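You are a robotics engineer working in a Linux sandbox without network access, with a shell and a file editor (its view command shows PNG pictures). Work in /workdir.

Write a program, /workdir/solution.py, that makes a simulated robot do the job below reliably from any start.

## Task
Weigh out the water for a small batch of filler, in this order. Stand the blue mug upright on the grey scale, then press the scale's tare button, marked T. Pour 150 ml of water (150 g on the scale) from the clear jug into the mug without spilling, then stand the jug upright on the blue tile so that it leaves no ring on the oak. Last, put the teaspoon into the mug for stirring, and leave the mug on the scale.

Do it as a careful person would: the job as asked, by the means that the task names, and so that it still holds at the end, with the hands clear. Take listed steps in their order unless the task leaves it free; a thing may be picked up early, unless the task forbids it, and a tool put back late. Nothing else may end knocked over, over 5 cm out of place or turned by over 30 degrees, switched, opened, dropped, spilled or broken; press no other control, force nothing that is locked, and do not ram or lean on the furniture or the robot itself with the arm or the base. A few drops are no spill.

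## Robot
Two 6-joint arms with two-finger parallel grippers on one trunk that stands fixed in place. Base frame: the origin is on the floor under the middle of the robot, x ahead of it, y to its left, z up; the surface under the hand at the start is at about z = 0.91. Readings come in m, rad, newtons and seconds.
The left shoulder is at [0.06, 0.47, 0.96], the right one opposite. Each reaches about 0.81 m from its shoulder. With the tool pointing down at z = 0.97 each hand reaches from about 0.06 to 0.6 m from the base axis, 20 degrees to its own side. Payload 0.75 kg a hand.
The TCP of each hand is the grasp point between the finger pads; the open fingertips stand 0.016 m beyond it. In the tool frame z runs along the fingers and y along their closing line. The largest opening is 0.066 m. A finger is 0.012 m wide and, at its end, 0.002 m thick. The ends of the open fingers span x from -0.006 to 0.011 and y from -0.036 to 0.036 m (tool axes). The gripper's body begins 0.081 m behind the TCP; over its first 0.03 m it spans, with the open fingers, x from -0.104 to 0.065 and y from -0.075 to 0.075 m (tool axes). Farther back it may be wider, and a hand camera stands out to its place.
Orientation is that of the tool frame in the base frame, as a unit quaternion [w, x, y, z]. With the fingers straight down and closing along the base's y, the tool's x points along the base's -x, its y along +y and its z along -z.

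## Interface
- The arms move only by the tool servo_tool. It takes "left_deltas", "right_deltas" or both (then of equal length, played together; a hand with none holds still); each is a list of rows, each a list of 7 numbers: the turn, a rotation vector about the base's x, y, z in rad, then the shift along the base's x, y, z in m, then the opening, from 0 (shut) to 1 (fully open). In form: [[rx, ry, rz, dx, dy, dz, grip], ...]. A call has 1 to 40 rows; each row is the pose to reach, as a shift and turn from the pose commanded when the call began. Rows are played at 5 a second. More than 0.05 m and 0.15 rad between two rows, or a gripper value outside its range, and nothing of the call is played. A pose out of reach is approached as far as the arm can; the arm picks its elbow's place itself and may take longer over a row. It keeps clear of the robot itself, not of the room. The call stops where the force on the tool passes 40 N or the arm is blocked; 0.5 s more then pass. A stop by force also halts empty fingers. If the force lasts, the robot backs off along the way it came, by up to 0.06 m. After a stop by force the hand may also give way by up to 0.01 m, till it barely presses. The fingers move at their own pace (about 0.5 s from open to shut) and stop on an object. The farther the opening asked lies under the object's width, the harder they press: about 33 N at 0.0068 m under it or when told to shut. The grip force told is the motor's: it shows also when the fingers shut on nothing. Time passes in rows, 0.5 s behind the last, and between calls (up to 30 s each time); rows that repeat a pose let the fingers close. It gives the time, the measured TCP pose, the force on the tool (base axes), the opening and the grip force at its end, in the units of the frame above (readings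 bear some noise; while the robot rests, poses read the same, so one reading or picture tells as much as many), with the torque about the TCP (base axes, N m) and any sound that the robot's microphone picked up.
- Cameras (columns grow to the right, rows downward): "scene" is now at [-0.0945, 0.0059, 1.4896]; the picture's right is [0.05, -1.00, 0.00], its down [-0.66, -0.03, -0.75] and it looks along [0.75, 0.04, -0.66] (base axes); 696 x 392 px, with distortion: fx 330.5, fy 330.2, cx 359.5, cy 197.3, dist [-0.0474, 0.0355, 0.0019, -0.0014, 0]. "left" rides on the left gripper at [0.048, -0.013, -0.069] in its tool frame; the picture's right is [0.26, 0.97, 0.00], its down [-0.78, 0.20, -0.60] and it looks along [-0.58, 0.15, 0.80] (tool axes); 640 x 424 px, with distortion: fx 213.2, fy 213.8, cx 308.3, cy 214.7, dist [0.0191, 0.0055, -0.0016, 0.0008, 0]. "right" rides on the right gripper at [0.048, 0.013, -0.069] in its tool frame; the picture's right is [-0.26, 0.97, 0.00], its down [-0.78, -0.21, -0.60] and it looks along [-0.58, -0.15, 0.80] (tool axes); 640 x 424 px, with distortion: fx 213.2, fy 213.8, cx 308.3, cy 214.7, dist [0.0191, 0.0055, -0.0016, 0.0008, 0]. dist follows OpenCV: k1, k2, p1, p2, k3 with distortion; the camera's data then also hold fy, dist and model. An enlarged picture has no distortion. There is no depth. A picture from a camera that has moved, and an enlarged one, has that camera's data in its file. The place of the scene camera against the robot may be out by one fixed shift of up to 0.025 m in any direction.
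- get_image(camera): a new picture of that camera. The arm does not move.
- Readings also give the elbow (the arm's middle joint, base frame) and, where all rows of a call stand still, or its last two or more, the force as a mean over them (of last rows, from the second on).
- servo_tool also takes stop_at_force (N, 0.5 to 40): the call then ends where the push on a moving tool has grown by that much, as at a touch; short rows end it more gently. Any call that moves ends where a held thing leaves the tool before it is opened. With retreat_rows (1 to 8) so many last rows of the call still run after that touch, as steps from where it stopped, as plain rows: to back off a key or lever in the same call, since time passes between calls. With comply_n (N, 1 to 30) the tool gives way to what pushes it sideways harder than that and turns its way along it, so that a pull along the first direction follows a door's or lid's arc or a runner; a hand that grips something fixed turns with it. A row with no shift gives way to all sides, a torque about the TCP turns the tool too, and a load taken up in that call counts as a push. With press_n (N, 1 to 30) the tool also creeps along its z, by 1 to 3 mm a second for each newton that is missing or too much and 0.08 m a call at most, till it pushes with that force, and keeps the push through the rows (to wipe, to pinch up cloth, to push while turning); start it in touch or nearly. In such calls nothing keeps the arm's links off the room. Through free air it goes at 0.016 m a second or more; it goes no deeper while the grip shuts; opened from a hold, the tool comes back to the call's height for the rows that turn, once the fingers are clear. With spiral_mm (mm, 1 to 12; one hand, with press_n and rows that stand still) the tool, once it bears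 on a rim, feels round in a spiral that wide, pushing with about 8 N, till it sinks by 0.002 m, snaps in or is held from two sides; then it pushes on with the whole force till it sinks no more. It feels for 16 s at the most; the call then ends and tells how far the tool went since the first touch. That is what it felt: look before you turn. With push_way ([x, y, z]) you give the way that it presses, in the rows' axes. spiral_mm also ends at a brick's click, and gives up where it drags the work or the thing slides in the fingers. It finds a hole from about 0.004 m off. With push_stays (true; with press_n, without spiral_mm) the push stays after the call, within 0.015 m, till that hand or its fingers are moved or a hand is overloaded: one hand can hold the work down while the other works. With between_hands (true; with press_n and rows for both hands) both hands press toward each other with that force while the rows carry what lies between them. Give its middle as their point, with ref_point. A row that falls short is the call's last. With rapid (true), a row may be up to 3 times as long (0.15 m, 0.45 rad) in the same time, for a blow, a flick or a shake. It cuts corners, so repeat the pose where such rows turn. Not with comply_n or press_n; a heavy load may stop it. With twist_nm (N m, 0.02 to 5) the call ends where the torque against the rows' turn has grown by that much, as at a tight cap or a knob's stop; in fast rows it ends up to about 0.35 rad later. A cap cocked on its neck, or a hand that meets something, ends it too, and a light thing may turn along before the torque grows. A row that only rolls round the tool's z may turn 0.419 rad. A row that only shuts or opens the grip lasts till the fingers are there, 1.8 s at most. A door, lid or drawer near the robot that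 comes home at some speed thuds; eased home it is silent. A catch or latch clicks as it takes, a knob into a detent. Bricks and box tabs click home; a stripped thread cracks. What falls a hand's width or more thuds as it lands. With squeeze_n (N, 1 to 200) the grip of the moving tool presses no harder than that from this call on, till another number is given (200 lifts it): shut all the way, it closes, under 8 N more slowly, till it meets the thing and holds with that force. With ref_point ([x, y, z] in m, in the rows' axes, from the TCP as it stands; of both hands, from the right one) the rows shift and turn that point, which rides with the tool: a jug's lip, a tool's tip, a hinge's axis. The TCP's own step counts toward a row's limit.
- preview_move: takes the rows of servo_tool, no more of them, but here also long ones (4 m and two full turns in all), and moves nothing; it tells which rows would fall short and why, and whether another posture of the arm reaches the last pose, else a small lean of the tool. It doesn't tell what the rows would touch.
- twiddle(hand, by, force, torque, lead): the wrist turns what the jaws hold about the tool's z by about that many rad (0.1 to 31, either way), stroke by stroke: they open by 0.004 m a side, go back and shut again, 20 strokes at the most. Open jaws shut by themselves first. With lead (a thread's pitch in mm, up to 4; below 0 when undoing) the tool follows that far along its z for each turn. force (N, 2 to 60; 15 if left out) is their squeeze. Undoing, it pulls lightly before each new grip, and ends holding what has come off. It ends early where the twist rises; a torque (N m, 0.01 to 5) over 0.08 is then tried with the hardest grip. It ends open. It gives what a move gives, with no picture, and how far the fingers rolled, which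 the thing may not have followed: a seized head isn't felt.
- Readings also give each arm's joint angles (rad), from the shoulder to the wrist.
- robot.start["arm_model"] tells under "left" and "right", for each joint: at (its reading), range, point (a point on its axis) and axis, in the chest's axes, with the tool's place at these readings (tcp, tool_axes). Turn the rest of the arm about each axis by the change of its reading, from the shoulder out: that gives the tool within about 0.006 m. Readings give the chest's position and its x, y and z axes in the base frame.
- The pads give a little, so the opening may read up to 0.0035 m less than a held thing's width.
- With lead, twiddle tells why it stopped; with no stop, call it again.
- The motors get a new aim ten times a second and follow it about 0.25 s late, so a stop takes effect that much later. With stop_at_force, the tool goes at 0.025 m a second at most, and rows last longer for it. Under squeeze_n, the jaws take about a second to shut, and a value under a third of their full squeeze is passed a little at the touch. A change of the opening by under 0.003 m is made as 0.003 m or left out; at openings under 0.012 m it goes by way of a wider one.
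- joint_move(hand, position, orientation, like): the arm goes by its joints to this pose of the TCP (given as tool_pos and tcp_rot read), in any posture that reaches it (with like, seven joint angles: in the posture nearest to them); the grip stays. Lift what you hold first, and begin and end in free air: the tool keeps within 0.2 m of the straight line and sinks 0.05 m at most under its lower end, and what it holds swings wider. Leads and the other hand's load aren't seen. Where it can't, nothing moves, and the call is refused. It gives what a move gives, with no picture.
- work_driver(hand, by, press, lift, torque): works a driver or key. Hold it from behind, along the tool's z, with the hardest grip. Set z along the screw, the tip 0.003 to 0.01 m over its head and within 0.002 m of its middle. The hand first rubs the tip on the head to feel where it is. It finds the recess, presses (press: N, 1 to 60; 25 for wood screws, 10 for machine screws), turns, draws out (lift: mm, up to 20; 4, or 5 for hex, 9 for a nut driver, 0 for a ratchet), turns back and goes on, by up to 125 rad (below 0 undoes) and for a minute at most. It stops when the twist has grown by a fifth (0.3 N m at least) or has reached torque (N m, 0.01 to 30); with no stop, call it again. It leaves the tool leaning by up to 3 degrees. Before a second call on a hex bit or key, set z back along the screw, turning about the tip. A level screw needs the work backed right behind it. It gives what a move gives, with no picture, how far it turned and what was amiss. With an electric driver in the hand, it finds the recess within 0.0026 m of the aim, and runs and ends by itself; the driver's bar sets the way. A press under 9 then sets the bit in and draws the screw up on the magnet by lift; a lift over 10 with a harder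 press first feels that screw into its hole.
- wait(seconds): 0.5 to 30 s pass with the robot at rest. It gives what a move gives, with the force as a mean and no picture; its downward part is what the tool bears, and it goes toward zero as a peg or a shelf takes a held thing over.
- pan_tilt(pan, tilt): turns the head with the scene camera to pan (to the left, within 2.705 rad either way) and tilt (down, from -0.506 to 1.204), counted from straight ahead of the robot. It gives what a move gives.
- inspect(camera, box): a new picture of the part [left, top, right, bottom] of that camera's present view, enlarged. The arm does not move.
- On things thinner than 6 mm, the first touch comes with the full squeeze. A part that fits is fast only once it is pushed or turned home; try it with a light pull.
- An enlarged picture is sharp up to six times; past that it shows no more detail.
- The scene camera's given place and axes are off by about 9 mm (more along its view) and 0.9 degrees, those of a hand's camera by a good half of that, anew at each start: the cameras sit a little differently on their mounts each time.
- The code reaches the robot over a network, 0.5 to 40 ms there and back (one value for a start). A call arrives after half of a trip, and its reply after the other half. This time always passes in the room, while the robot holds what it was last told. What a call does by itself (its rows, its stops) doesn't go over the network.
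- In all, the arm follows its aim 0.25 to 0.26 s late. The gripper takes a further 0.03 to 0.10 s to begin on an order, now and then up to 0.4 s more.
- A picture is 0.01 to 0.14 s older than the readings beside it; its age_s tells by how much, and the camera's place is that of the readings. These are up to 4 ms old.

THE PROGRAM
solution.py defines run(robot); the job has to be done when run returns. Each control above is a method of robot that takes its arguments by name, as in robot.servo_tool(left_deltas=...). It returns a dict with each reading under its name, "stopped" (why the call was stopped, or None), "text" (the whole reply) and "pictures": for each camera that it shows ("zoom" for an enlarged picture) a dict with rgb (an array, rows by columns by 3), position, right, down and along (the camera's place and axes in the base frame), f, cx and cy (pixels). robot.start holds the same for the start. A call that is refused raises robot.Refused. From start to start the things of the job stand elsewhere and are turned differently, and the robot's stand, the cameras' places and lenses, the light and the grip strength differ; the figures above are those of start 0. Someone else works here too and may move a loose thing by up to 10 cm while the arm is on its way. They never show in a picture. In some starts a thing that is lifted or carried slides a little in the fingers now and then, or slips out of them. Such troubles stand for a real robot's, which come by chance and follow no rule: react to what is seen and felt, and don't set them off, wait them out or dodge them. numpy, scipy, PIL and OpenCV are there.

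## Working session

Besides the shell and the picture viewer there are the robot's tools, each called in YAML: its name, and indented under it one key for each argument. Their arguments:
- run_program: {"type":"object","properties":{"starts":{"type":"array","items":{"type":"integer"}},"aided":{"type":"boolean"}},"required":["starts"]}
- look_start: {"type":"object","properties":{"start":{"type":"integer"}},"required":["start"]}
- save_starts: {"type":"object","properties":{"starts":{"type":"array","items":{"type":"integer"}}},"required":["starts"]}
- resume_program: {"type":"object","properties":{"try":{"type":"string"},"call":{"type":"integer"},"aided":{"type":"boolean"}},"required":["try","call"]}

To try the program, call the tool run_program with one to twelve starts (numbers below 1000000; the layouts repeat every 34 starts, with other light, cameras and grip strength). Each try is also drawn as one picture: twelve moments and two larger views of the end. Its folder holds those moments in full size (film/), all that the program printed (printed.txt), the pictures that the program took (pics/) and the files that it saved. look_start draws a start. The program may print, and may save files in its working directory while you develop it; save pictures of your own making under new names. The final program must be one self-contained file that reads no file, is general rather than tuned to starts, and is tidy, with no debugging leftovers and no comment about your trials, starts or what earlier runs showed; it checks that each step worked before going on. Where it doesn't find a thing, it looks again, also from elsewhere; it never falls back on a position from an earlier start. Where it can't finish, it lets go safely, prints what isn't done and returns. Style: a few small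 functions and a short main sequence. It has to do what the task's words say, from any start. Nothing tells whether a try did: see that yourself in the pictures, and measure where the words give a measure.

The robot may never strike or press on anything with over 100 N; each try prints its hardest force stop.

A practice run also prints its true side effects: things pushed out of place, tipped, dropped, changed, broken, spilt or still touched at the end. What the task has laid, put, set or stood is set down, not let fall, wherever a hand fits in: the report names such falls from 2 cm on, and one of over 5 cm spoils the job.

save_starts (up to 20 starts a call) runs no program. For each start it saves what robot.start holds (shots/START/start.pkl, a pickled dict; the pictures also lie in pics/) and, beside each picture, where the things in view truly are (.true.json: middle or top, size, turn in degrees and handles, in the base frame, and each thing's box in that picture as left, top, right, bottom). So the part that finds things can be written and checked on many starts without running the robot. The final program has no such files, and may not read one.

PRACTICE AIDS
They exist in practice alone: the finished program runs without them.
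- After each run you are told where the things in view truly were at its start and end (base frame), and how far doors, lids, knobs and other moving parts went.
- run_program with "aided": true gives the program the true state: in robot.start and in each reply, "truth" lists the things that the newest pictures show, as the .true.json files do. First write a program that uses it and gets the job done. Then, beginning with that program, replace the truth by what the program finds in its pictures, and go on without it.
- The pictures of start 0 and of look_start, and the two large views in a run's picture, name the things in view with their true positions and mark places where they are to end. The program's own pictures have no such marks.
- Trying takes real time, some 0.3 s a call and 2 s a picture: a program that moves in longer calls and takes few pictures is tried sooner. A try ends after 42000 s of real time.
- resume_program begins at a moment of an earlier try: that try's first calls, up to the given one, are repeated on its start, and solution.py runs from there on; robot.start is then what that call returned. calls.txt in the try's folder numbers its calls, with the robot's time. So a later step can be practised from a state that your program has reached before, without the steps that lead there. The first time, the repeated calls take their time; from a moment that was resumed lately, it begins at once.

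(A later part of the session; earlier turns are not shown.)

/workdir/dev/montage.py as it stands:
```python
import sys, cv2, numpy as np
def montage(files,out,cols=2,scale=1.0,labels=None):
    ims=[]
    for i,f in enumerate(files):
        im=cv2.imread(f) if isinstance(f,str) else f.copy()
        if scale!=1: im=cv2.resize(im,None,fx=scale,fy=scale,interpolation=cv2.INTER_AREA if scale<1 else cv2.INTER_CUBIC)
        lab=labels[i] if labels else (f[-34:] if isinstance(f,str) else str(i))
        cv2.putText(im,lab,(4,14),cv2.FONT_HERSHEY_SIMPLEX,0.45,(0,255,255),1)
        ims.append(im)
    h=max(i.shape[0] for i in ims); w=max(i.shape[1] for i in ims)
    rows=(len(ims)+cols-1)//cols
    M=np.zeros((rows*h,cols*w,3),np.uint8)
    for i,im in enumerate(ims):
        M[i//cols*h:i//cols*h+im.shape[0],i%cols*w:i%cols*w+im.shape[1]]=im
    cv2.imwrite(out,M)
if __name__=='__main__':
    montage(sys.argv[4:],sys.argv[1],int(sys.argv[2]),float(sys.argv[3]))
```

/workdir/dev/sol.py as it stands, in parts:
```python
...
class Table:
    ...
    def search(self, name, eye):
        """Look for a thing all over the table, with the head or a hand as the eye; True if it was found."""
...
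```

```bash
cd /workdir && ls runs/039_start106 runs/039_start106/film && grep -n "STEP put the teaspoon" runs/039_start106/log.txt && awk '/STEP put the teaspoon/{f=1} f' runs/039_start106/log.txt | cut -c1-190 | head -120
```

```text
runs/039_start106:
calls.txt
ck_add_spoon.pkl
ck_pour.pkl
ck_stand_jug.pkl
ck_stand_mug.pkl
ck_survey.pkl
ck_tare.pkl
film
film.png
log.txt
pics
printed.txt
solution.py
spin_164.pkl
spin_198.pkl
spin_301.pkl
spin_352.pkl
spin_49.pkl
spin_87.pkl

runs/039_start106/film:
00_0s.png
01_59s.png
02_101s.png
03_146s.png
04_227s.png
05_338s.png
06_477s.png
07_526s.png
08_536s.png
09_549s.png
10_561s.png
11_581s.png
685:   == STEP put the teaspoon into the mug wall 662 cpu 68
   == STEP put the teaspoon into the mug wall 662 cpu 68
   CHECKPOINT add_spoon 391
392 inspect scene
   -- match mug 0.64
   -- locate mug (620 0 928 y-142 t0) 0.43
   -- update mug True (623 1 928 y-142 t0)
393 inspect scene
   -- match spoon 0.7
   -- locate spoon (461 70 910 y-68 t0) 0.73
   -- update spoon True (461 70 910 y-68 t0)
   >> take spoon
394 servo_tool t429.5 l n40 p[ 433.5  105.  1016.1] F[-12.4  12.6  -4.1] w30.4
395 servo_tool t430.2 l n1 p[ 433.9  104.3 1016.4] F[-16.5  17.7  -8.7] w30.4
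396 servo_tool t430.9 l n1 p[ 437.7  104.7 1021.3] F[ 3.5 -3.6 -5.2] w30.4
397 servo_tool t431.7 l n1 p[ 440.6  105.7 1028.5] F[-0.2  0.4 -8. ] w30.4
398 inspect scene
399 get_image left
   -- register  n85 [-3.8  0.1 -0.2 11.6 -4.5  2.1]
   -- match spoon 0.55
   -- match spoon 0.69
   -- locate spoon (461 70 910 y-68 t0) 0.59
400 servo_tool t434.9 l n8 p[437.9  95.3 963.1] F[ 2.6 -3.7  6.7] w30.4
401 servo_tool t435.6 l n1 p[439.1  95.  957.8] F[-14.   14.7  -3.2] w30.4
402 inspect scene
403 get_image left
   -- register  n0 [ -1.   -1.9   1.6  22.3 -11.1   5.8]
   -- match spoon 0.08
   -- match spoon 0.05
   >> recover
   >> release
404 servo_tool t437.2 l n1 p[439.5  94.6 957.7] F[ 0.8 -1.7  1.5] w30.4
405 servo_tool t439.3 l n8 p[ 440.5   99.8 1021.5] F[-5.5  5.6 -9.1] w30.4
406 servo_tool t447.9 l n40 p[ 282.7  523.7 1194.6] F[8.6 0.9 9. ] w30.4
407 servo_tool t448.6 l n1 p[ 282.1  524.3 1197.9] F[ -2.2  -2.4 -10.4] w30.4
408 servo_tool t449.8 r n3 p[ 279.3 -509.3 1203. ] F[ -4.1   3.8 -11.5] w0.0
409 inspect scene
   -- match scale 0.84
   -- locate scale (662 -12 910 y-7 t0) 0.83
   -- update scale True (662 -12 910 y-7 t0)
410 inspect scene
   -- match tile 0.91
   -- locate tile (735 349 910 y142 t0) 0.86
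   -- update tile True (735 349 910 y142 t0)
411 inspect scene
   -- match cup 0.87
   -- locate cup (847 -102 910 y174 t0) 0.85
   -- update cup True (847 -102 910 y174 t0)
412 inspect scene
   -- match spoon 0.06
   -- locate spoon (403 53 910 y-64 t0) 0.66
413 inspect scene
   -- locate spoon (403 53 910 y-65 t0) 0.66
   -- update spoon True (403 53 910 y-65 t0)
414 inspect scene
   -- match mug 0.65
   -- locate mug (620 0 928 y-142 t0) 0.43
   -- update mug True (623 1 928 y-142 t0)
415 inspect scene
   -- match jug 0.64
   -- locate jug (737 353 918 y173 t0) 0.63
   -- update jug True (737 353 918 y173 t0)
416 inspect scene
   -- match mug 0.65
   -- locate mug (620 0 928 y-142 t0) 0.43
   -- update mug True (623 1 928 y-142 t0)
417 inspect scene
   -- match spoon 0.69
   -- locate spoon (403 53 910 y-65 t0) 0.67
   -- update spoon True (403 53 910 y-64 t0)
   >> take spoon
418 servo_tool t459.7 l n37 p[ 374.8   88.1 1030.6] F[-10.4  15.8  -7.6] w30.4
419 inspect scene
420 get_image left
   -- register  n46 [ 0.  -1.3 -3.2 -1.6 -4.4  7.1]
   -- match spoon 0.58
   -- match spoon 0.6
421 servo_tool t462.6 l n7 p[377.5  77.  960. ] F[ 1.7 -3.1  7. ] w30.4
422 servo_tool t463.4 l n1 p[378.1  77.8 957.2] F[-1.   0.8  5.7] w30.4
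423 servo_tool t464.1 l n1 p[379.8  77.7 958.2] F[-2.6  3.6 -5.1] w30.4
424 servo_tool t464.8 l n1 p[379.7  75.2 959.9] F[ 5.  -7.2 -2.5] w30.4
425 servo_tool t465.6 l n1 p[378.9  78.  958.8] F[ 11.8 -13.8   0.5] w30.4
426 inspect scene
427 get_image left
   -- register  n41 [ 0.3 -2.1 -3.1  3.2 -9.   8.3]
   -- match spoon 0.61
   -- match spoon 0.72
428 servo_tool t467.9 l n4 p[379.5  75.8 941. ] F[ 2.9 -2.3  6.5] w30.4
429 servo_tool t468.6 l n1 p[379.8  75.  938.4] F[ 1.4 -1.9  7.2] w30.4
430 servo_tool t469.3 l n1 p[379.5  75.6 931.5] F[ 2.7 -2.3  6.7] w30.4
431 servo_tool t470.1 l n1 p[378.7  75.6 927.2] F[ 3.6 -3.1  6.1] w30.4
432 servo_tool t470.8 l n1 p[378.7  75.2 923.9] F[ 3.8 -4.3 11.1] w30.4
433 servo_tool t471.6 l n1 p[378.8  75.2 923.9] F[-1.8  2.5 11.9] w30.4
   -- descend [-0.5  1.4 -3.   2.9  1.1  6.4]
434 servo_tool t472.3 l n1 p[378.3  75.4 923.9] F[-6.9  8.4 -4.2] w30.4
435 inspect scene
436 get_image left
   -- register  n38 [  3.   -2.7  -6.1 -15.1  -9.4  11.1]
   -- match spoon 0.62
   -- match spoon 0.64
437 servo_tool t474.0 l n1 p[378.8  75.  924.1] F[ 2.1 -3.3  2.1] w6.7
438 servo_tool t475.2 l n3 p[379.1  76.2 937.8] F[-0.7  1.  -8.6] w6.7 H[-24   2  10] t19 f918
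439 servo_tool t476.1 l n1 p[379.5  76.5 943.5] F[ 12.8 -17.7   0.2] w6.7 H[-25   3  11] t19 f924
440 get_image left
441 get_image scene
   -- track 0 (402 56 926 y-63 t1) ERR [-4.7  1.1 -2.6] yaw -61 tilt 20
442 servo_tool t485.4 l n40 p[ 575.5   -7.3 1166.3] F[-13.4   8.2  -0.6] w6.7 H[-24 -20   7] t94 f1076
443 servo_tool t486.5 l n3 p[ 591.4   -6.9 1144.6] F[ 3.9 -0.7  4.6] w6.7 H[-21 -21   7] t97 f1055
444 servo_tool t487.2 l n1 p[ 591.1   -7.3 1140.4] F[ 1.8 -1.2  4.4] w6.7 H[-21 -22   7] t97 f1051
445 inspect scene
446 get_image left
   -- register  n30 [-4.1 -3.2  3.7  8.7 20.6 -2.1]
   -- match mug 0.63
   -- match mug None
447 get_image left
448 get_image scene
   -- track 30 (616 5 1119 y126 t82) ERR [-15.3   7.   -0. ] yaw -81 tilt 97
449 servo_tool t497.0 l n40 p[ 606.1   -2.2 1094.4] F[-7.9 10.5  0.6] w6.7 H[ 0  6 19] t91 f1065
450 servo_tool t500.9 l n17 p[ 592.4  -25.3 1144.4] F[ 9.  -7.1  1.9] w6.7 H[-36 -34  20] t100 f1042
451 servo_tool t501.7 l n1 p[ 592.1  -26.8 1149.8] F[ 10.6 -13.2  -0.5] w6.7 H[-36 -36  19] t103 f1050
452 servo_tool t502.4 l n1 p[ 592.2  -26.6 1149.6] F[ 11.4 -12.6  -1.9] w6.7 H[-35 -36  20] t103 f1051
```

```bash
cd /workdir && awk '/STEP put the teaspoon/{f=1} f' runs/039_start106/log.txt | cut -c1-170 | sed -n 121,165p; ls runs/039_start106/pics | tail -40 | tr '\n' ' '
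```

```text
453 servo_tool t503.1 l n1 p[ 592.6  -25.7 1148.6] F[-2.   3.8 -5.9] w6.7 H[-36 -36  20] t102 f1049
454 servo_tool t503.9 l n1 p[ 592.1  -26.2 1151.9] F[ 0.2  0.6 -5.1] w6.7 H[-35 -36  20] t103 f1053
455 inspect scene
456 get_image left
   -- register  n0 [-8.4 -4.6  4.2 -3.9  4.9 -1.7]
   -- match mug 0.69
   -- match mug None
457 get_image left
458 get_image scene
   -- track 0 (632 -3 1121 y156 t90) ERR [-19.    1.1  -2.7] yaw -38 tilt 103
459 servo_tool t505.9 l n1 p[ 591.6  -26.3 1153.8] F[ 1.5 -1.  -4.3] w6.7 H[-36 -36  19] t103 f1055
460 servo_tool t507.6 l n4 p[ 587.9  -27.9 1131.7] F[ 2.7 -3.   4. ] w6.4 H[-35 -37  19] t103 f1033
461 servo_tool t508.6 l n1 p[ 589.5  -27.3 1129.9] F[-9.7 10.6  1.3] w6.4 H[-35 -37  20] t103 f1031
462 servo_tool t510.0 l n4 p[ 587.9  -29.4 1104.5] F[ 1.7 -1.7  4.5] w1.3 H[-34 -36  17] t100 f1004
463 servo_tool t511.5 l n5 p[ 596.2  -27.  1141.1] F[-1.3 -0.4 -7.2] w1.3 H[-35 -34  17] t99 f1040
   >> recover
   >> put_back
464 get_image left
465 get_image scene
   -- track 85 (660 -14 1100 y-25 t139) ERR [ 10.3  -9.9 -16.3] yaw -92 tilt 99
   >> set_down
466 servo_tool t518.5 l n30 p[353.4  99.5 920.8] F[ 3.  -2.1  8.4] w1.6 H[-28  20  22] t90 f900
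467 servo_tool t519.3 l n1 p[355.9  93.4 919.9] F[-6.8 11.   8.8] w1.3 H[-28  21  23] t90 f900
468 get_image left
469 get_image scene
   -- track 0 (402 53 931 y-64 t0) ERR [  0.3 -14.   13.4] yaw -54 tilt 90
470 servo_tool t520.4 l n1 p[356.6  91.6 919.5] F[ 2.3  2.3 14.4] w1.3 H[-28  21  23] t90 f900
471 servo_tool t521.1 l n1 p[356.6  91.8 919.6] F[ 2.   1.6 14.6] w1.3 H[-28  21  23] t90 f900
472 servo_tool t521.9 l n1 p[356.8  91.6 920. ] F[ 0.2  2.4 17.6] w1.3 H[-28  21  23] t91 f900
473 servo_tool t522.6 l n1 p[356.7  91.6 919.7] F[ 1.   3.5 24.9] w1.3 H[-28  21  23] t91 f900
474 servo_tool t523.4 l n1 p[356.9  91.7 919.9] F[ 1.1  0.5 25.7] w1.3 H[-28  21  23] t91 f900
475 servo_tool t524.1 l n1 p[356.5  91.8 919.8] F[ 2.1 -0.2 31.6] w1.3 H[-28  21  24] t91 f900
476 servo_tool t525.2 l n1 p[356.2  91.7 919.3] F[-3.7  1.1 -0.8] w1.3 H[-28  22  24] t91 f900 STOP stopped in row 1 (left hand): the force on the tool passed its limit a
   >> recover
   >> put_back
477 get_image left
478 get_image scene
   -- track 0 (402 51 933 y-64 t2) ERR [ -0.8 -13.9  14.6] yaw -54 tilt 91
   >> set_down
479 servo_tool t526.9 l n4 p[357.7  91.3 920.5] F[-0.6 -0.7 19.4] w1.3 H[-27  20  24] t91 f901
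480 servo_tool t527.8 l n1 p[357.4  91.6 920.2] F[ 15.8 -15.   22.8] w1.3 H[-27  20  24] t91 f901
481 servo_tool t528.6 l n1 p[357.   92.7 920. ] F[ 17.2 -16.1  20.6] w1.3 H[-28  20  24] t91 f901
482 servo_tool t529.3 l n1 p[356.3  93.6 920.7] F[ 11.7 -10.6  23.5] w1.3 H[-27  21  24] t91 f901
483 servo_tool t530.1 l n1 p[356.1  93.9 920.5] F[ 12.6 -11.6  28.5] w1.3 H[-27  21  24] t91 f901
484 servo_tool t530.8 l n1 p[356.1  94.  920.5] F[ 8.2 -7.3 29.6] w1.3 H[-27  21  24] t91 f901
532_left.json 532_left.png 533_scene.json 533_scene.png 536_left.json 536_left.png 537_scene.json 537_scene.png 542_left.json 542_left.png 543_scene.json 543_scene.png 550_left.json 550_left.png 551_scene.json 551_scene.png 554_left.json 554_left.png 555_scene.json 555_scene.png 558_left.json 558_left.png 559_scene.json 559_scene.png 561_left.json 561_left.png 562_scene.json 562_scene.png 564_left.json 564_left.png 565_scene.json 565_scene.png 567_left.json 567_left.png 568_scene.json 568_scene.png 574_left.json 574_left.png 575_scene.json 575_scene.png 
```

```bash
cd /workdir && ls runs/039_start106/pics/*.png | awk -F/ '{print $NF}' | awk -F_ '$1>430 && $1<470' | tr '\n' ' '; cd runs/039_start106/pics; python /workdir/dev/montage.py /workdir/dev/m1.png 3 0.8 436_left.png 440_left.png 447_left.png 457_left.png 464_left.png 468_left.png
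```

```text
431_zoom.png 432_left.png 438_zoom.png 439_zoom.png 440_zoom.png 441_zoom.png 442_zoom.png 443_zoom.png 444_zoom.png 445_zoom.png 446_zoom.png 449_zoom.png 450_left.png 456_zoom.png 457_left.png 465_zoom.png 466_left.png [ WARN:0@0.008] global loadsave.cpp:275 findDecoder imread_('436_left.png'): can't open/read file: check file path/integrity
Traceback (most recent call last):
  File "/workdir/dev/montage.py", line 17, in <module>
    montage(sys.argv[4:],sys.argv[1],int(sys.argv[2]),float(sys.argv[3]))
    ~~~~~~~^^^^^^^^^^^^^^^^^^^^^^^^^^^^^^^^^^^^^^^^^^^^^^^^^^^^^^^^^^^^^^
  File "/workdir/dev/montage.py", line 6, in montage
    if scale!=1: im=cv2.resize(im,None,fx=scale,fy=scale,interpolation=cv2.INTER_AREA if scale<1 else cv2.INTER_CUBIC)
                    ~~~~~~~~~~^^^^^^^^^^^^^^^^^^^^^^^^^^^^^^^^^^^^^^^^^^^^^^^^^^^^^^^^^^^^^^^^^^^^^^^^^^^^^^^^^^^^^^^^
cv2.error: OpenCV(4.12.0) /io/opencv/modules/imgproc/src/resize.cpp:4208: error: (-215:Assertion failed) !ssize.empty() in function 'resize'
```

View /workdir/dev/m1.png

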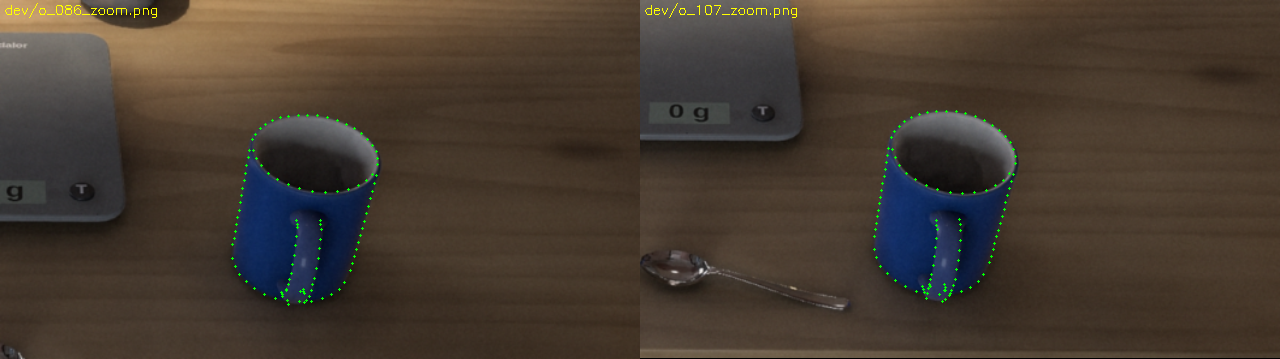

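```bash
cd /workdir/runs/039_start106/pics; ls *.png | awk -F_ '$1>=455 && $1<560' | tr '\n' ' '; grep -n "447\|457\|464" ../calls.txt | head
```

```text
456_zoom.png 457_left.png 465_zoom.png 466_left.png 470_left.png 471_scene.png 475_zoom.png 476_left.png 477_left.png 478_scene.png 485_zoom.png 486_left.png 487_left.png 488_scene.png 494_left.png 495_scene.png 498_left.png 499_scene.png 507_left.png 508_scene.png 515_left.png 516_scene.png 519_left.png 520_scene.png 522_left.png 523_scene.png 525_left.png 526_scene.png 532_left.png 533_scene.png 536_left.png 537_scene.png 542_left.png 543_scene.png 550_left.png 551_scene.png 554_left.png 555_scene.png 558_left.png 559_scene.png 406:406 447.9 s servo_tool
423:423 464.1 s servo_tool
424:424 464.8 s servo_tool
447:447 488.0 s get_image
457:457 504.8 s get_image
464:464 511.6 s get_image
```

```bash
cd /workdir/runs/039_start106/pics; python /workdir/dev/montage.py /workdir/dev/m1.png 3 0.8 466_left.png 470_left.png 477_left.png 487_left.png 494_left.png 498_left.png
```

```text
(no output)
```

View /workdir/dev/m1.png

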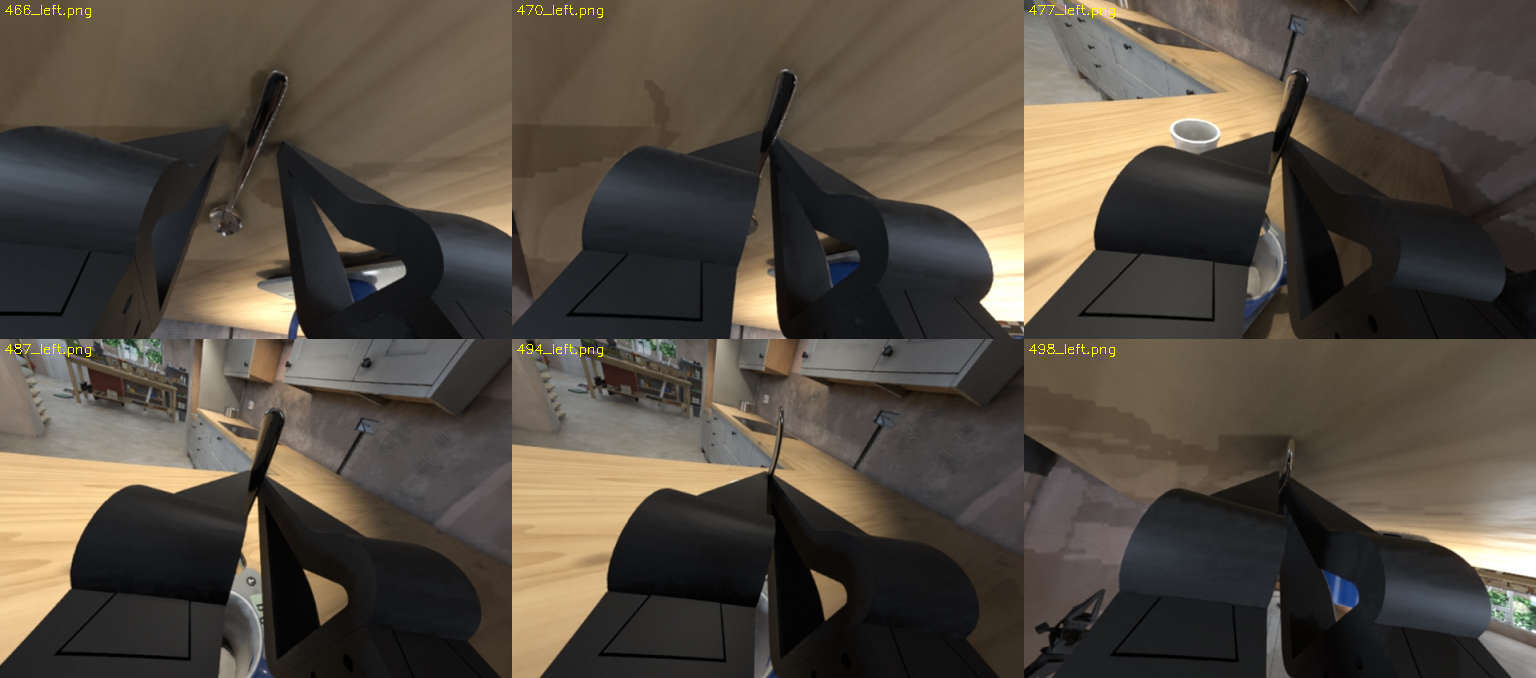

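```bash
cd /workdir && for f in runs/03[3-9]_*/log.txt; do n=$(awk '/STEP put the teaspoon/{f=1} f&&/-- track/{printf "%s ", $3}' $f | cut -c1-40); w=$(awk '/STEP put the teaspoon/{f=1} f&&/ H\[/{print}' $f | sed -E 's/.* w([0-9.]+) H\[.*\] t([0-9]+) .*/\1:\2/' | head -2 | tr '\n' ' '); echo "$(echo $f | cut -d/ -f2) [$n] $w"; done | grep -v "\[\]" | awk '{printf "%s; ", $0} NR%2==0{print ""}'
```

```text
033_start19 [0 0 ] 6.8:2 6.8:83 ; 034_start35 [0 0 ] 7.0:0 7.0:1 ; 
034_start36 [0 0 ] 6.6:1 6.6:0 ; 034_start37 [0 0 ] 6.5:18 6.5:18 ; 
034_start38 [0 0 ] 6.7:2 6.7:1 ; 034_start39 [0 0 ] 6.6:1 6.6:1 ; 
034_start40 [0 0 ] 6.8:1 6.8:1 ; 034_start41 [0 0 ] 7.0:1 7.0:1 ; 
034_start42 [0 0 ] 6.3:18 6.3:18 ; 036_start38 [0 0 ] 6.7:1 6.7:1 ; 
036_start41 [0 0 ] 6.6:0 6.6:0 ; 036_start45 [0 0 ] 6.9:1 6.9:1 ; 
036_start46 [0 0 ] 6.8:2 6.8:2 ; 036_start47 [0 0 ] 6.9:1 6.9:1 ; 
036_start51 [0 0 ] 7.0:0 7.0:1 ; 036_start52 [0 0 0 ] 7.0:1 7.0:1 ; 
036_start53 [0 0 ] 6.8:1 6.8:82 ; 036_start68 [0 0 ] 6.8:1 6.6:78 ; 
036_start72 [0 0 ] 7.0:1 7.0:1 ; 039_start102 [0 0 ] 6.9:1 6.9:1 ; 
039_start104 [0 0 ] 6.7:1 6.7:1 ; 039_start105 [0 0 ] 6.6:0 6.6:1 ; 
039_start106 [0 30 0 85 0 0 0 0 0 28 0 0 0 0 0 0 0 0 0] 6.7:19 6.7:19 ; 039_start107 [0 0 ] 7.0:1 7.0:82 ; 
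039_start82 [0 0 ] 6.6:0 6.6:0 ; 039_start83 [0 0 ] 6.7:1 6.4:83 ; 
039_start84 [0 0 ] 6.7:0 6.7:83 ; 039_start85 [0 0 ] 7.0:1 7.0:1 ; 
039_start86 [0 0 ] 6.6:2 6.6:2 ; 
```

```bash
cd /workdir && grep -n "SPOON" parts/p2.py | head; sed -n 1,75p parts/p2.py
```

```text
10:SPOON_BOWL = arc(1, 0, 25) * [0.0225, 0.0145, 0] + [0.048, 0, 0.009]
11:SPOON_SIDE = through([[-0.068, 0.004, 0.001], [-0.05, 0.0045, 0.001], [-0.03, 0.004, 0.003],
13:SPOON_END = arc(0.004, 0.001, 7, 1.9, 4.4) - [0.066, 0, 0]
73:        edges = curves(SPOON_BOWL, SPOON_SIDE, SPOON_SIDE * [1, -1, 1], SPOON_END)
90:        bowl, stem = SPOON_BOWL[:-1:2] - [0.048, 0, 0], SPOON_SIDE[::2] * [1, 0, 1] - [0.048, 0, 0]
# --------------------------------------------------------------------------------------- shapes
# An edge is a row of point and tangent. Which edges show depends on the eye's place.

HANDLE = dict(
    mug=through([[0.042, 0, 0.076], [0.054, 0, 0.08], [0.066, 0, 0.074], [0.0725, 0, 0.058],
                 [0.069, 0, 0.04], [0.059, 0, 0.026], [0.043, 0, 0.016]], 0.006),
    jug=through([[0.043, 0, 0.104], [0.069, 0, 0.103], [0.079, 0, 0.092], [0.0775, 0, 0.04],
                 [0.068, 0, 0.028], [0.04, 0, 0.025]], 0.006))
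WALL = dict(mug=(0.039, 0.039), jug=(0.0343, 0.0388), cup=(0.0345, 0.04))
SPOON_BOWL = arc(1, 0, 25) * [0.0225, 0.0145, 0] + [0.048, 0, 0.009]
SPOON_SIDE = through([[-0.068, 0.004, 0.001], [-0.05, 0.0045, 0.001], [-0.03, 0.004, 0.003],
                      [0.0, 0.0026, 0.009], [0.02, 0.002, 0.012]], 0.006)
SPOON_END = arc(0.004, 0.001, 7, 1.9, 4.4) - [0.066, 0, 0]
SCALE_TOP = outline(0.17, 0.22, 0.02, 0.0175, 0.009)
SCALE_FACE = [outline(0.06, 0.024, 0.0005, 0, 0.004) + DISPLAY, arc(0.009, -0.0015, 13) + BUTTON]
TILE_TOP = outline(0.15, 0.075, 0.0005, 0.008, 0.008)


def curves(*lines):
    return np.vstack([np.c_[line, np.gradient(line, axis=0)] for line in lines])


def carried(pose, edges):
    return np.c_[put(pose, edges[:, :3]), edges[:, 3:] @ pose[:3, :3].T]


def plate_edges(top, low, eye):
    edges = curves(top)
    facing = (eye[0] - edges[:, 0]) * edges[:, 4] > (eye[1] - edges[:, 1]) * edges[:, 3]
    edges[facing, 2] = low
    return edges


def wall_edges(name, eye):
    (foot, top), height, front = WALL[name], HEIGHT[name], heading(eye)
    half = np.arccos(np.clip((foot + (top - foot) * eye[2] / height) / size(eye[:2]), 0.01, 0.9))
    low, high = arc(foot, 0, 2, front - half, front + half), arc(top, height, 2, front - half, front + half)
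    sides = np.linspace(low, high, 16)[1:-1]
    return curves(sides[:, 0], sides[:, 1],
                  arc(RADIUS[name] - 0.0007, height - 0.0007, 20, front + 1.6, front + 4.68),
                  arc(RADIUS[name] - 0.0018, height, 14 if name == 'mug' else 6, front - 1.3, front + 1.3),
                  arc(foot - 0.0008 * (name == 'mug'), 0.0015, 14, front - half + 0.2, front + half - 0.2))


def handle_edges(name, eye):
    middle = HANDLE[name]
    across = np.cross(np.gradient(middle, axis=0), eye - middle)
    across *= np.array([0.005, 0.007, 0.005]) / size(across)[:, None]
    edges = curves(middle + across, middle - across)
    if name == 'mug':
        edges[hidden_by('mug', np.eye(4), edges[:, :3], eye), 2] = 10
    return edges


def hidden_by(name, pose, points, eye, more=0.0):
    """Which points a vessel hides from the eye."""
    points, eye = put(inv(pose), points), put(inv(pose), eye)
    rays = (eye - points) / size((eye - points)[:, :2])[:, None]
    nearest = -(points * rays)[:, :2].sum(1)
    chord = nearest ** 2 - size(points[:, :2]) ** 2 + (RADIUS[name] + more) ** 2
    entry = nearest - np.sqrt(np.abs(chord))
    return (chord > 0) & (nearest > 0) & (points[:, 2] + entry * rays[:, 2] < HEIGHT[name] + more)


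def edges_of(name, pose, camera, handle=True):
    """The edges of a thing at this pose, in the base frame."""
    eye = put(inv(pose), camera[:3, 3])
    if name == 'scale':
        edges = np.vstack([plate_edges(SCALE_TOP, 0.011, eye), curves(*SCALE_FACE)])
    elif name == 'tile':
        edges = plate_edges(TILE_TOP, 0.005, eye)
    elif name == 'spoon':
        edges = curves(SPOON_BOWL, SPOON_SIDE, SPOON_SIDE * [1, -1, 1], SPOON_END)
    elif handle and name in HANDLE:
        edges = np.vstack([wall_edges(name, eye), handle_edges(name, eye)])
```

```bash
cd /workdir && grep -l "spoon has sl" runs/*/printed.txt; grep -H "has sl" runs/*/printed.txt | sed 's/runs.//; s/.printed.txt//' | cut -c1-130 | uniq | head -30; cat dev/t58.py | head -30
```

```text
runs/022_start3/printed.txt
runs/031_start34/printed.txt
runs/036_start52/printed.txt
runs/037_start71/printed.txt
runs/039_start106/printed.txt
017_start10:Trying to stand the mug on the scale: the mug has slipped out of the right hand.
018_start10:the mug has slipped out of the right hand
022_start3:Trying to put the teaspoon into the mug: the spoon has slipped out of the right hand.
031_start34:Trying to put the teaspoon into the mug: the spoon has slipped out of the right hand.
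035_start37:Trying to stand the mug on the scale: the mug has slid in the right hand.
035_start43:Trying to stand the mug on the scale: the mug has slipped out of the right hand.
035_start43:Trying to stand the mug on the scale: the mug has slid in the right hand.
035_start46:    raise Slid(f'the {self.load} has slid in the {self.side} hand')
035_start46:sol.Slid: the jug has slid in the left hand
036_start52:Trying to put the teaspoon into the mug: the spoon has slipped out of the left hand.
037_start69:Trying to stand the mug on the scale: the mug has slid in the right hand.
037_start71:Trying to put the teaspoon into the mug: the spoon has slipped out of the right hand.
039_start106:Trying to put the teaspoon into the mug: the spoon has slid in the left hand.
039_start87:Trying to pour the water: the jug has slid in the left hand.
import re,glob,numpy as np
# jumps of the true in-hand position between calls
for f in sorted(glob.glob('/workdir/runs/0[2-9]*_start*/log.txt')):
    last=None; name=''; since=0
    for l in open(f):
        if '>> take' in l: name=l.split()[2]; last=None; since=0
        m=re.search(r'^(\d+) servo_tool t([\d.]+).*w([\d.]+) H\[(.*?)\] t(\d+) f(\d+)',l)
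        if m:
            H=np.array(m[4].split(),float); since+=1
            if last is None: t0=float(m[2])
            if last is not None and np.linalg.norm(H-last[0])>7: print(f[14:-8],name,'call',m[1],'nth',since,'dt %.0f'%(float(m[2])-t0),H-last[0],'tilt',last[1],'->',m[5],'foot',last[2],'->',m[6],'w',last[3],'->',m[3])
            last=H,m[5],m[6],m[3]
```

```bash
cd /workdir && python dev/t58.py 2>/dev/null | grep -v "039_start106\|start87" | awk '{print}' | cut -c1-170 | grep -v "spoon.*tilt [0-9]* -> [789][0-9] foot.*w [67]\.[0-9] -> [67]" | head -40; grep -l "spoon" runs/*/log.txt | wc -l; for f in runs/0*/log.txt; do awk -v f=$f '/STEP put the teaspoon/{g=1} g&&/-- track/&&$3>0{print f, $0}' $f; done | grep -v start106 | cut -c1-150 | head
```

```text
031_start34 spoon call 321 nth 4 dt 8 [ 72. -45. 111.] tilt 1 -> 176 foot 930 -> 907 w 7.3 -> 0.0
031_start34 spoon call 481 nth 8 dt 18 [ 11.   1. -15.] tilt 77 -> 96 foot 1037 -> 966 w 6.7 -> 1.4
031_start34 spoon call 482 nth 9 dt 18 [ 8.  1. -9.] tilt 96 -> 93 foot 966 -> 983 w 1.4 -> 1.7
034_start42 spoon call 453 nth 4 dt 9 [ -4. -11.  -6.] tilt 18 -> 105 foot 924 -> 1070 w 6.3 -> 6.3
035_start37 mug call 53 nth 4 dt 5 [32. -1.  3.] tilt 0 -> 47 foot 958 -> 904 w 8.3 -> 10.7
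035_start37 mug call 65 nth 9 dt 15 [ 7.  5. -5.] tilt 26 -> 25 foot 969 -> 973 w 9.7 -> 10.0
035_start37 mug call 69 nth 13 dt 19 [-6.  0.  5.] tilt 16 -> 12 foot 905 -> 905 w 9.5 -> 9.5
035_start43 mug call 133 nth 2 dt 3 [28.  1.  4.] tilt 2 -> 35 foot 930 -> 905 w 9.2 -> 11.8
035_start46 jug call 127 nth 3 dt 15 [19. -1. -9.] tilt 1 -> 23 foot 932 -> 908 w 7.0 -> 10.1
036_start52 spoon call 288 nth 4 dt 4 [-17.   6.  94.] tilt 0 -> 5 foot 929 -> 909 w 7.0 -> 0.0
036_start72 jug call 394 nth 5 dt 6 [4. 3. 5.] tilt 0 -> 2 foot 941 -> 936 w 4.6 -> 4.6
039_start82 spoon call 225 nth 3 dt 10 [ 9.  8. -3.] tilt 0 -> 104 foot 927 -> 1067 w 6.6 -> 6.6
039_start83 jug call 225 nth 23 dt 33 [6. 1. 4.] tilt 13 -> 3 foot 970 -> 974 w 4.5 -> 4.5
77
runs/022_start0/log.txt    -- track True (330 -26 930 y155 t2) ERR [ 0.6 -2.2  0.2] yaw 155 tilt 1
runs/022_start0/log.txt    -- track True (554 -45 1122 y-152 t78) ERR [ 0.1 -2.6  0.9] yaw -152 tilt 78
runs/022_start10/log.txt    -- track True (334 -33 927 y165 t6) ERR [-3.  -1.3 -5. ] yaw 167 tilt 10
runs/022_start10/log.txt    -- track True (602 -26 1115 y-164 t71) ERR [ 9.6  2.3 -4.2] yaw -136 tilt 85
runs/022_start3/log.txt    -- track False (333 -107 932 y-56 t0) ERR [-1.8 -1.8 -1.3] yaw -54 tilt 1
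runs/024_start2/log.txt    -- track True (303 71 928 y-68 t3) ERR [-0.4 -1.3 -5.2] yaw -68 tilt 0
runs/024_start2/log.txt    -- track True (539 31 1126 y109 t85) ERR [-0.4 -2.7  0.3] yaw 114 tilt 86
runs/024_start3/log.txt    -- track False (332 -109 933 y-55 t0) ERR [-0.3 -0.6  0.7] yaw -54 tilt 0
runs/024_start3/log.txt    -- track True (580 -31 1125 y-169 t81) ERR [-1.8 -2.   2.5] yaw -162 tilt 82
runs/024_start5/log.txt    -- track True (371 17 931 y50 t11) ERR [-1.3 -2.6 -0.1] yaw 52 tilt 3
```

```bash
cd /workdir && grep -l "spoons.pkl\|spoon_hold" dev/t*.py; for f in $(grep -l "spoons.pkl" dev/t*.py); do echo "## $f"; cat $f | cut -c1-220; done | head -80; sed -n 75,218p parts/p2.py
```

```text
dev/t40.py
dev/t41.py
## dev/t40.py
import sys; sys.path.insert(0,'/workdir/dev')
import dbg, pickle, glob, os
from sol import *
from montage import montage
data=[]
for r in sorted(glob.glob('runs/02[2478]_*'))+['runs/031_start34']:
    f=r+'/ck_add_spoon.pkl'
    if not os.path.exists(f): continue
    t,_,n=pickle.load(open(f,'rb'))
    if 'spoon' not in t.things: print(r,'no spoon'); continue
    plan=top(grips(t.arms,'spoon',['stem'],[dips]))[2]
    if not plan: continue
    arm,grasp,_=plan
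    fs=sorted(glob.glob(r+'/pics/*.png')); kinds=[x[:-4].split('_')[-1] for x in fs]
    tr=[fs[i] for i in range(len(fs)-2) if kinds[i] in('left','right') and kinds[i+1:i+3]==['zoom','scene']][-2:]
    g=inv(grasp); print(r,arm.side,[x.split('/')[-1] for x in tr],'bowl',1000*put(g,[.048,0,.009]))
    for x in tr:
        if arm.side in x: data.append((x,arm.mount,g))
pickle.dump(data,open('dev/spoons.pkl','wb'))
ims=[]
for x,m,g in data:
    v=View(dbg.picture(x)); v.camera=m
    dbg.overlay(v,[('spoon',g)],'/tmp/o.png'); ims.append(cv2.imread('/tmp/o.png')[0:400,230:410])
montage(ims,'pics/m.png',12,0.75,[d[0][5:8]+'_'+d[0].split('start')[1].split('/')[0] for d in data])
## dev/t41.py
import sys; sys.path.insert(0,'/workdir/dev')
import dbg, pickle, time
from sol import *
np.set_printoptions(precision=2,suppress=True,linewidth=200)
data=pickle.load(open('dev/spoons.pkl','rb'))
END=arc(0.004,0.001,7,np.pi/2+0.3,1.5*np.pi-0.3)+[-0.066,0,0]
E=curves(SPOON_BOWL,SPOON_SIDE,SPOON_SIDE*[1,-1,1],END)
moves=grid(np.arange(-6,13)*0.002,(-0.001,0,0.001),(0,0.003,0.006),np.arange(-3,12)*0.08)
def scores(v,hold):
    poses=np.array([hold@shift(x-0.03,y,z)@rot('y',p)@shift(0.03) for x,y,z,p in moves])
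    ed=np.concatenate([E[:,:3]@poses[:,:3,:3].transpose(0,2,1)+poses[:,None,:3,3],E[:,3:]@poses[:,:3,:3].transpose(0,2,1)],-1)
    return v.agreement(*v.trace(ed),1.5,0.1)
near=(np.abs(moves[:,0])<0.007)&(np.abs(moves[:,3])<0.17)
for x,m,g in data:
    if '027_start4' in x or '027_start8' in x: continue
    v=View(dbg.picture(x)); v.camera=m; out=x[5:17]+(' B' if put(g,[.048,0,0])[0]>0 else ' H')
    for fake in (0,-0.35,-0.6):
        s=scores(v,g@shift(-0.03)@rot('y',fake)@shift(0.03)); k=s.argmax()
        out+=' | %.2f near %.2f d %.2f x%3.0f p%5.2f'%(s[k],s[near].max(),s[k]-s[near].max(),1000*moves[k,0],moves[k,3])
    print(out)
        edges = np.vstack([wall_edges(name, eye), handle_edges(name, eye)])
    else:
        edges = wall_edges(name, eye)
    return carried(pose, edges)


def patch_of(name):
    """Points on a thing and points just beside it; a vessel is taken to face the camera with its x."""
    if name in RADIUS:
        foot, top = WALL[name]
        wall = [arc(foot + (top - foot) * k, HEIGHT[name] * k, 5, -1.1, 1.1) for k in (0.1, 0.35, 0.6, 0.85)]
        beside = [grid([0], [-top - 0.01, top + 0.01], HEIGHT[name] * np.array([0.3, 0.55, 0.8])),
                  arc(foot + 0.012, 0, 6, -1.3, 1.3), arc(top + 0.012, HEIGHT[name], 6, 1.9, 4.4)]
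        return np.vstack(wall), np.vstack(beside)
    if name == 'spoon':
        bowl, stem = SPOON_BOWL[:-1:2] - [0.048, 0, 0], SPOON_SIDE[::2] * [1, 0, 1] - [0.048, 0, 0]
        return (np.vstack([bowl * [0.75, 0.7, 1], stem]),
                np.vstack([bowl[[0, 1, 2, 3, 4, 8, 9, 10, 11]] * [1.4, 1.7, 1], stem + [0, 0.014, 0],
                           stem - [0, 0.014, 0]]))
    length, width = (0.17, 0.22) if name == 'scale' else (0.15, 0.075)
    inner, outer = (outline(length + more, width + more, 0.02, HEIGHT[name] / 2, 0.025) for more in (-0.025, 0.025))
    return np.vstack([inner, inner[::3] * [0.5, 0.4, 1]]), outer


# ------------------------------------------------------------------------------------- pictures

class View:
    """A picture with its camera. The mask marks what is hidden in it."""

    def __init__(self, picture, finest=1e4):
        scale = min(1.0, finest / picture['f'])
        self.rgb = cv2.resize(picture['rgb'], None, fx=scale, fy=scale, interpolation=cv2.INTER_AREA)
        self.focal = np.array([picture['f'], picture.get('fy', picture['f'])]) * scale
        self.centre = (np.array([picture['cx'], picture['cy']]) + 0.5) * scale - 0.5
        self.lens = picture.get('dist', np.zeros(5))
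        self.camera = shift(*picture['position'])
        axes = np.c_[picture['right'], picture['down'], picture['along']]
        self.camera[:3, :3] = Rotation.from_matrix(axes).as_matrix()
        log = cv2.GaussianBlur(np.log(self.rgb.astype(np.float32) + 8), (0, 0), 0.8)
        self.colour = log @ np.float32([[0.33, -1.6, -1.2], [0.34, 0, 2.4], [0.33, 1.6, -1.2]])
        self.extent = np.array(self.rgb.shape[1::-1])
        self.mask, self.oak = np.zeros(self.rgb.shape[:2], np.uint8), 0.0

    def project(self, points, camera=None):
        camera = self.camera if camera is None else camera
        local = (np.asarray(points) - camera[:3, 3]) @ camera[:3, :3]
        x, y = (local[..., k] / np.maximum(local[..., 2], 1e-3) for k in (0, 1))
        k1, k2, p1, p2, _ = self.lens
        r = np.minimum(x * x + y * y, 6)
        bulge = 1 + k1 * r + k2 * r * r
        pixels = np.stack([x * bulge + 2 * p1 * x * y + p2 * (r + 2 * x * x),
                           y * bulge + 2 * p2 * x * y + p1 * (r + 2 * y * y)], -1)
        return np.clip(pixels * self.focal + self.centre, -5000, 5000)

    def box_round(self, points):
        pixels = self.project(points)
        half = self.extent / 2 * np.clip((np.ptp(pixels, axis=0) / self.extent).max(), 1 / 6, 1)
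        middle = np.clip((pixels.min(0) + pixels.max(0)) / 2, half, self.extent - half)
        return [int(k) for k in (*(middle - half), *(middle + half))]

    def sample(self, image, pixels):
        pixels = np.float32(pixels).reshape(len(pixels), -1, 2)
        return cv2.remap(image, pixels, None, cv2.INTER_LINEAR, borderMode=cv2.BORDER_REPLICATE)

    def find_oak(self):
        """Note how blue the bare table looks."""
        pixels = self.project(grid(np.arange(0.3, 0.7, 0.01), np.arange(-0.4, 0.4, 0.01), [TABLE]))
        seen = self.sample(self.colour, pixels)[self.shows(pixels), 0, 1]
        self.oak = np.median(seen) if len(seen) else 0.0

    def shows(self, pixels):
        inside = ((pixels > 3) & (pixels < self.extent - 4)).all(-1)
        return inside & (self.sample(self.mask, pixels).reshape(inside.shape) == 0)

    def hide(self, points):
        cv2.fillConvexPoly(self.mask, cv2.convexHull(np.int32(self.project(points))), 1)

    def hide_balls(self, balls):
        depths = put(inv(self.camera), balls[:, :3])[:, 2]
        for pixel, radius, depth in zip(self.project(balls[:, :3]), balls[:, 3], depths):
            if depth > 0.1:
                cv2.circle(self.mask, (int(pixel[0]), int(pixel[1])), int(self.focal[0] * (radius + 0.003) / depth), 1, -1)

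    def trace(self, edges, camera=None):
        """Where the edges lie in the picture, and their normals there."""
        pixels = self.project(edges[..., :3], camera)
        along = self.project(edges[..., :3] + 0.01 * edges[..., 3:], camera) - pixels
        return pixels, along[..., ::-1] * [1, -1] / (size(along)[..., None] + 1e-12)

    def agreement(self, pixels, normals, blur=1.0, unseen=0.0):
        """For each of several guesses, how well the picture's edges run with the guessed ones."""
        smooth = cv2.GaussianBlur(self.colour, (0, 0), blur) * blur
        dx, dy = (self.sample(cv2.Sobel(smooth, -1, *way) / 8, pixels) for way in ((1, 0), (0, 1)))
        nx, ny = normals[..., :1], normals[..., 1:]
        across, along = size(dx * nx + dy * ny), size(dx * ny - dy * nx)
        return np.where(self.shows(pixels), (across - along) / (across + along + 0.05), unseen).mean(1)

    def snap(self, pixels, normals, reach):
        """The strongest edge near each pixel, and how far it is to be trusted."""
        steps = np.arange(-reach - 1, reach + 1.01, 0.5)
        line = pixels[:, None] + steps[:, None] * normals[:, None]
        along = normals[:, None, ::-1] * [1, -1]
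        profile = sum(self.sample(self.colour, line + k * along) for k in (-1.5, 0, 1.5)) / 3
        slope, steps = size(profile[:, 4:] - profile[:, :-4]), steps[2:-2]
        best = np.clip((slope * np.exp(-0.8 * (steps / reach) ** 2)).argmax(1), 1, len(steps) - 2)
        before, peak, after = (slope[np.arange(len(best)), best + k] for k in (-1, 0, 1))
        offset = steps[best] + np.clip((after - before) / np.maximum(2 * peak - before - after, 1e-6), -2, 2) / 4
        return pixels + offset[:, None] * normals, self.shows(pixels) * np.minimum(peak / 0.12, 1)


def fit_edges(views, model, spread, reaches, start=None):
    """Fit x, known to lie near 0 within spread, so that model(x, i) = (camera, edges) matches view i.

    Gives x, the share of the visible edge points that match, their number, and the covariance of x.
    """
    spread = np.asarray(spread, float)
    x = np.zeros(len(spread)) if start is None else np.array(start, float)

    def traced(x):
        return [view.trace(*model(x, i)[::-1]) for i, view in enumerate(views)]

    for reach in reaches:
        traces = traced(x)
        normals = np.vstack([normal for _, normal in traces])
        snaps = [view.snap(*trace, reach) for view, trace in zip(views, traces)]
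        found, trust = (np.concatenate(part) for part in zip(*snaps))

        def misfit(x):
            return ((np.vstack([pixels for pixels, _ in traced(x)]) - found) * normals).sum(1) * trust

        blur = np.concatenate([view.focal[0] * 0.0005 / size(edges[:, :3] - camera[:3, 3])
                               for i, view in enumerate(views) for camera, edges in [model(x, i)]])
        miss, noise = misfit(x), np.hypot(max(0.35, reach / 5), blur)
        slopes = np.stack([(misfit(x + 1e-4 * step) - miss) / 1e-4 for step in np.diag(spread)], 1)
        slopes[np.abs(slopes).max(1) > 3000] = 0
        for _ in range(4):
            weight = 1 / (noise ** 2 + miss ** 2)
            normal = slopes.T @ (weight[:, None] * slopes) + np.eye(len(x))
            x = x - spread * np.linalg.solve(normal, slopes.T @ (weight * miss) + x / spread)
            miss = misfit(x)
    matches = np.sum((np.abs(miss) < np.hypot(0.7, blur) * trust) & (trust > 0.5))
    return x, matches / max(np.sum(trust > 0), 20), matches, np.linalg.inv(normal) * np.outer(spread, spread)
```

```bash
cd /workdir && cat > dev/t59.py <<'E'
import re,glob,sys,numpy as np
# heights of the carried vessels' feet over the table, per carry
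for f in sorted(glob.glob('/workdir/runs/%s*_start*/log.txt'%sys.argv[1])):
    out=[]; name=''
    for l in open(f):
        if '>> take' in l: name=l.split()[2]; out.append('|'+name)
        if '== STEP stand the jug' in l: out.append('|tile')
        m=re.search(r'^(\d+) servo_tool t([\d.]+) [lr] n(\d+).*w([\d.]+) H\[(.*?)\] t(\d+) f(\d+)',l)
        if m and name!='spoon' and int(m[3])>1 and int(m[6])<8: out.append(str(int(m[7])-910))
    print(f[14:-8],' '.join(out).replace('|spoon','')[:230])
E
python dev/t59.py 039; python dev/t59.py 036
```

```text
039_start102 |mug 24 48 48 47 46 44 42 38 23 |jug 25 79 136 142 140 141 145 143 144 112 67 37 63 |tile 83 134 154 154 157 157 158 161 161 160 134 80 20 19 24 11 25 
039_start103 |mug
039_start104 |mug 21 21 21 22 22 27 28 28 27 26 25 25 -1 |mug 29 46 47 48 47 48 47 27 |jug 27 30 35 39 44 48 53 57 55 48 |tile 96 128 128 128 129 136 137 102 49 18 16 18 
039_start105 |mug 27 47 47 44 41 39 17 17 |jug 17 26 27 27 27 25 25 26 8 |jug 29 30 36 42 47 55 60 61 41 68 |tile 31 27 21 17 13 30 12 16 18 24 
039_start106 |mug 24 21 20 28 29 29 30 |mug 23 47 47 48 48 57 61 62 61 22 |jug 23 17 16 15 19 |jug 28 31 38 44 50 57 62 65 37 61 |tile 25 22 17 13 9 8 17 20 25 11 22 |jug 28 26 21 11 |jug 35 24  
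039_start107 |mug 26 48 49 50 51 52 52 30 |jug 21 26 25 24 30 29 28 11 |jug 22 40 46 53 61 66 40 67 |tile 36 33 31 28 27 23 22 27 23 
039_start82 |mug 29 44 46 47 47 47 46 40 23 |jug 30 72 104 106 106 106 106 108 108 90 60 50 61 |tile 30 27 23 18 15 18 23 22 23 
039_start83 |mug |mug 24 42 48 48 48 49 49 44 27 |jug 22 19 19 20 21 21 20 20 19 19 18 19 19 19 20 10 9 |jug 25 68 117 137 138 140 142 140 141 94 62 64 |tile 34 24 20 23 30 17 14 26 34 12 18 |jug 25 29 29 35 13 19 21 27 
039_start84 |mug |mug 21 25 25 25 24 24 24 23 23 11 |mug 28 45 43 45 45 45 43 44 28 |jug 27 77 79 81 82 85 86 66 38 56 |tile 82 114 116 119 119 120 120 118 108 58 21 12 21 20 17 24 |jug 29 27 14 19 22 24 
039_start85 |mug 33 20 20 20 24 31 32 32 13 |mug 24 43 44 44 44 44 45 45 52 59 58 58 57 27 |jug 20 16 21 23 23 10 |jug 33 72 76 76 75 75 77 48 43 |tile 44 42 47 43 37 10 
039_start86 |mug 23 43 42 44 44 51 60 61 63 63 17 |jug 25 31 40 48 55 62 68 71 |tile 44 42 39 32 29 19 16 11 
039_start87 |mug 26 45 49 49 49 47 47 46 46 31 |jug |jug 29 15 15 16 17 21 25 23 22 20 19 12 |jug 28 49 55 56 56
036_start38 |mug 29 22 22 32 32 32 32 8 |mug 21 43 44 44 44 45 57 56 57 52 28 |jug 20 13 12 13 9 |jug 26 32 38 44 49 54 60 62 53 51 |tile 29 26 22 18 14 10 19 24 23 24 25 
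036_start41 |mug 25 29 33 34 41 43 45 27 |jug 30 71 104 104 104 106 106 106 106 73 60 55 |tile 94 128 130 131 132 133 135 134 137 25 
036_start45 |mug 27 49 49 52 52 52 24 |jug 25 69 85 89 90 90 92 92 96 96 83 47 61 59 |tile 39 33 30 30 20 
036_start46 |mug 24 49 54 53 53 52 47 24 |jug 28 27 31 33 37 41 45 50 50 53 77 72 |tile 35 30 25 24 20 21 33 11 13 22 
036_start47 |mug 27 21 21 35 37 40 43 42 27 |jug 27 25 26 25 34 35 35 34 34 33 33 34 8 |jug 24 26 31 35 44 56 63 71 74 38 49 49 |tile 42 36 31 27 19 
036_start51 |mug 28 18 18 18 26 32 31 31 31 8 |mug 23 46 48 47 47 47 45 55 59 60 60 60 52 24 |jug 27 76 78 77 87 89 89 90 62 39 59 58 |tile 36 31 28 30 16 23 7 24 34 
036_start52 |mug 23 42 42 42 48 57 58 61 58 18 |jug 22 31 40 49 55 63 70 54 56 |tile 46 43 40 33 28 21 17 8  
036_start53 |mug 22 40 46 46 46 45 46 45 45 24 |jug |jug 20 4 6 8 10 20 22 22 22 22 21 12 |jug 28 35 43 52 61 68 73 44 59 62 |tile 85 116 118 118 118 120 133 98 46 25 14 11 17 30 
036_start68 |mug 27 46 44 43 38 36 32 27 17 |jug 25 78 131 134 135 135 136 136 138 108 61 39 57 57 |tile 92 144 163 164 164 166 165 168 169 173 141 86 32 12 
036_start72 |mug |mug 22 20 19 26 28 28 28 28 |mug 24 44 44 47 54 54 53 53 45 17 |jug 20 13 13 12 9 |jug 30 31 39 44 50 53 61 64 37 53 49 |tile 28 26 22 17 12 10 22 |jug 35 26 23 25 15 12 19 |jug 34 29 
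```

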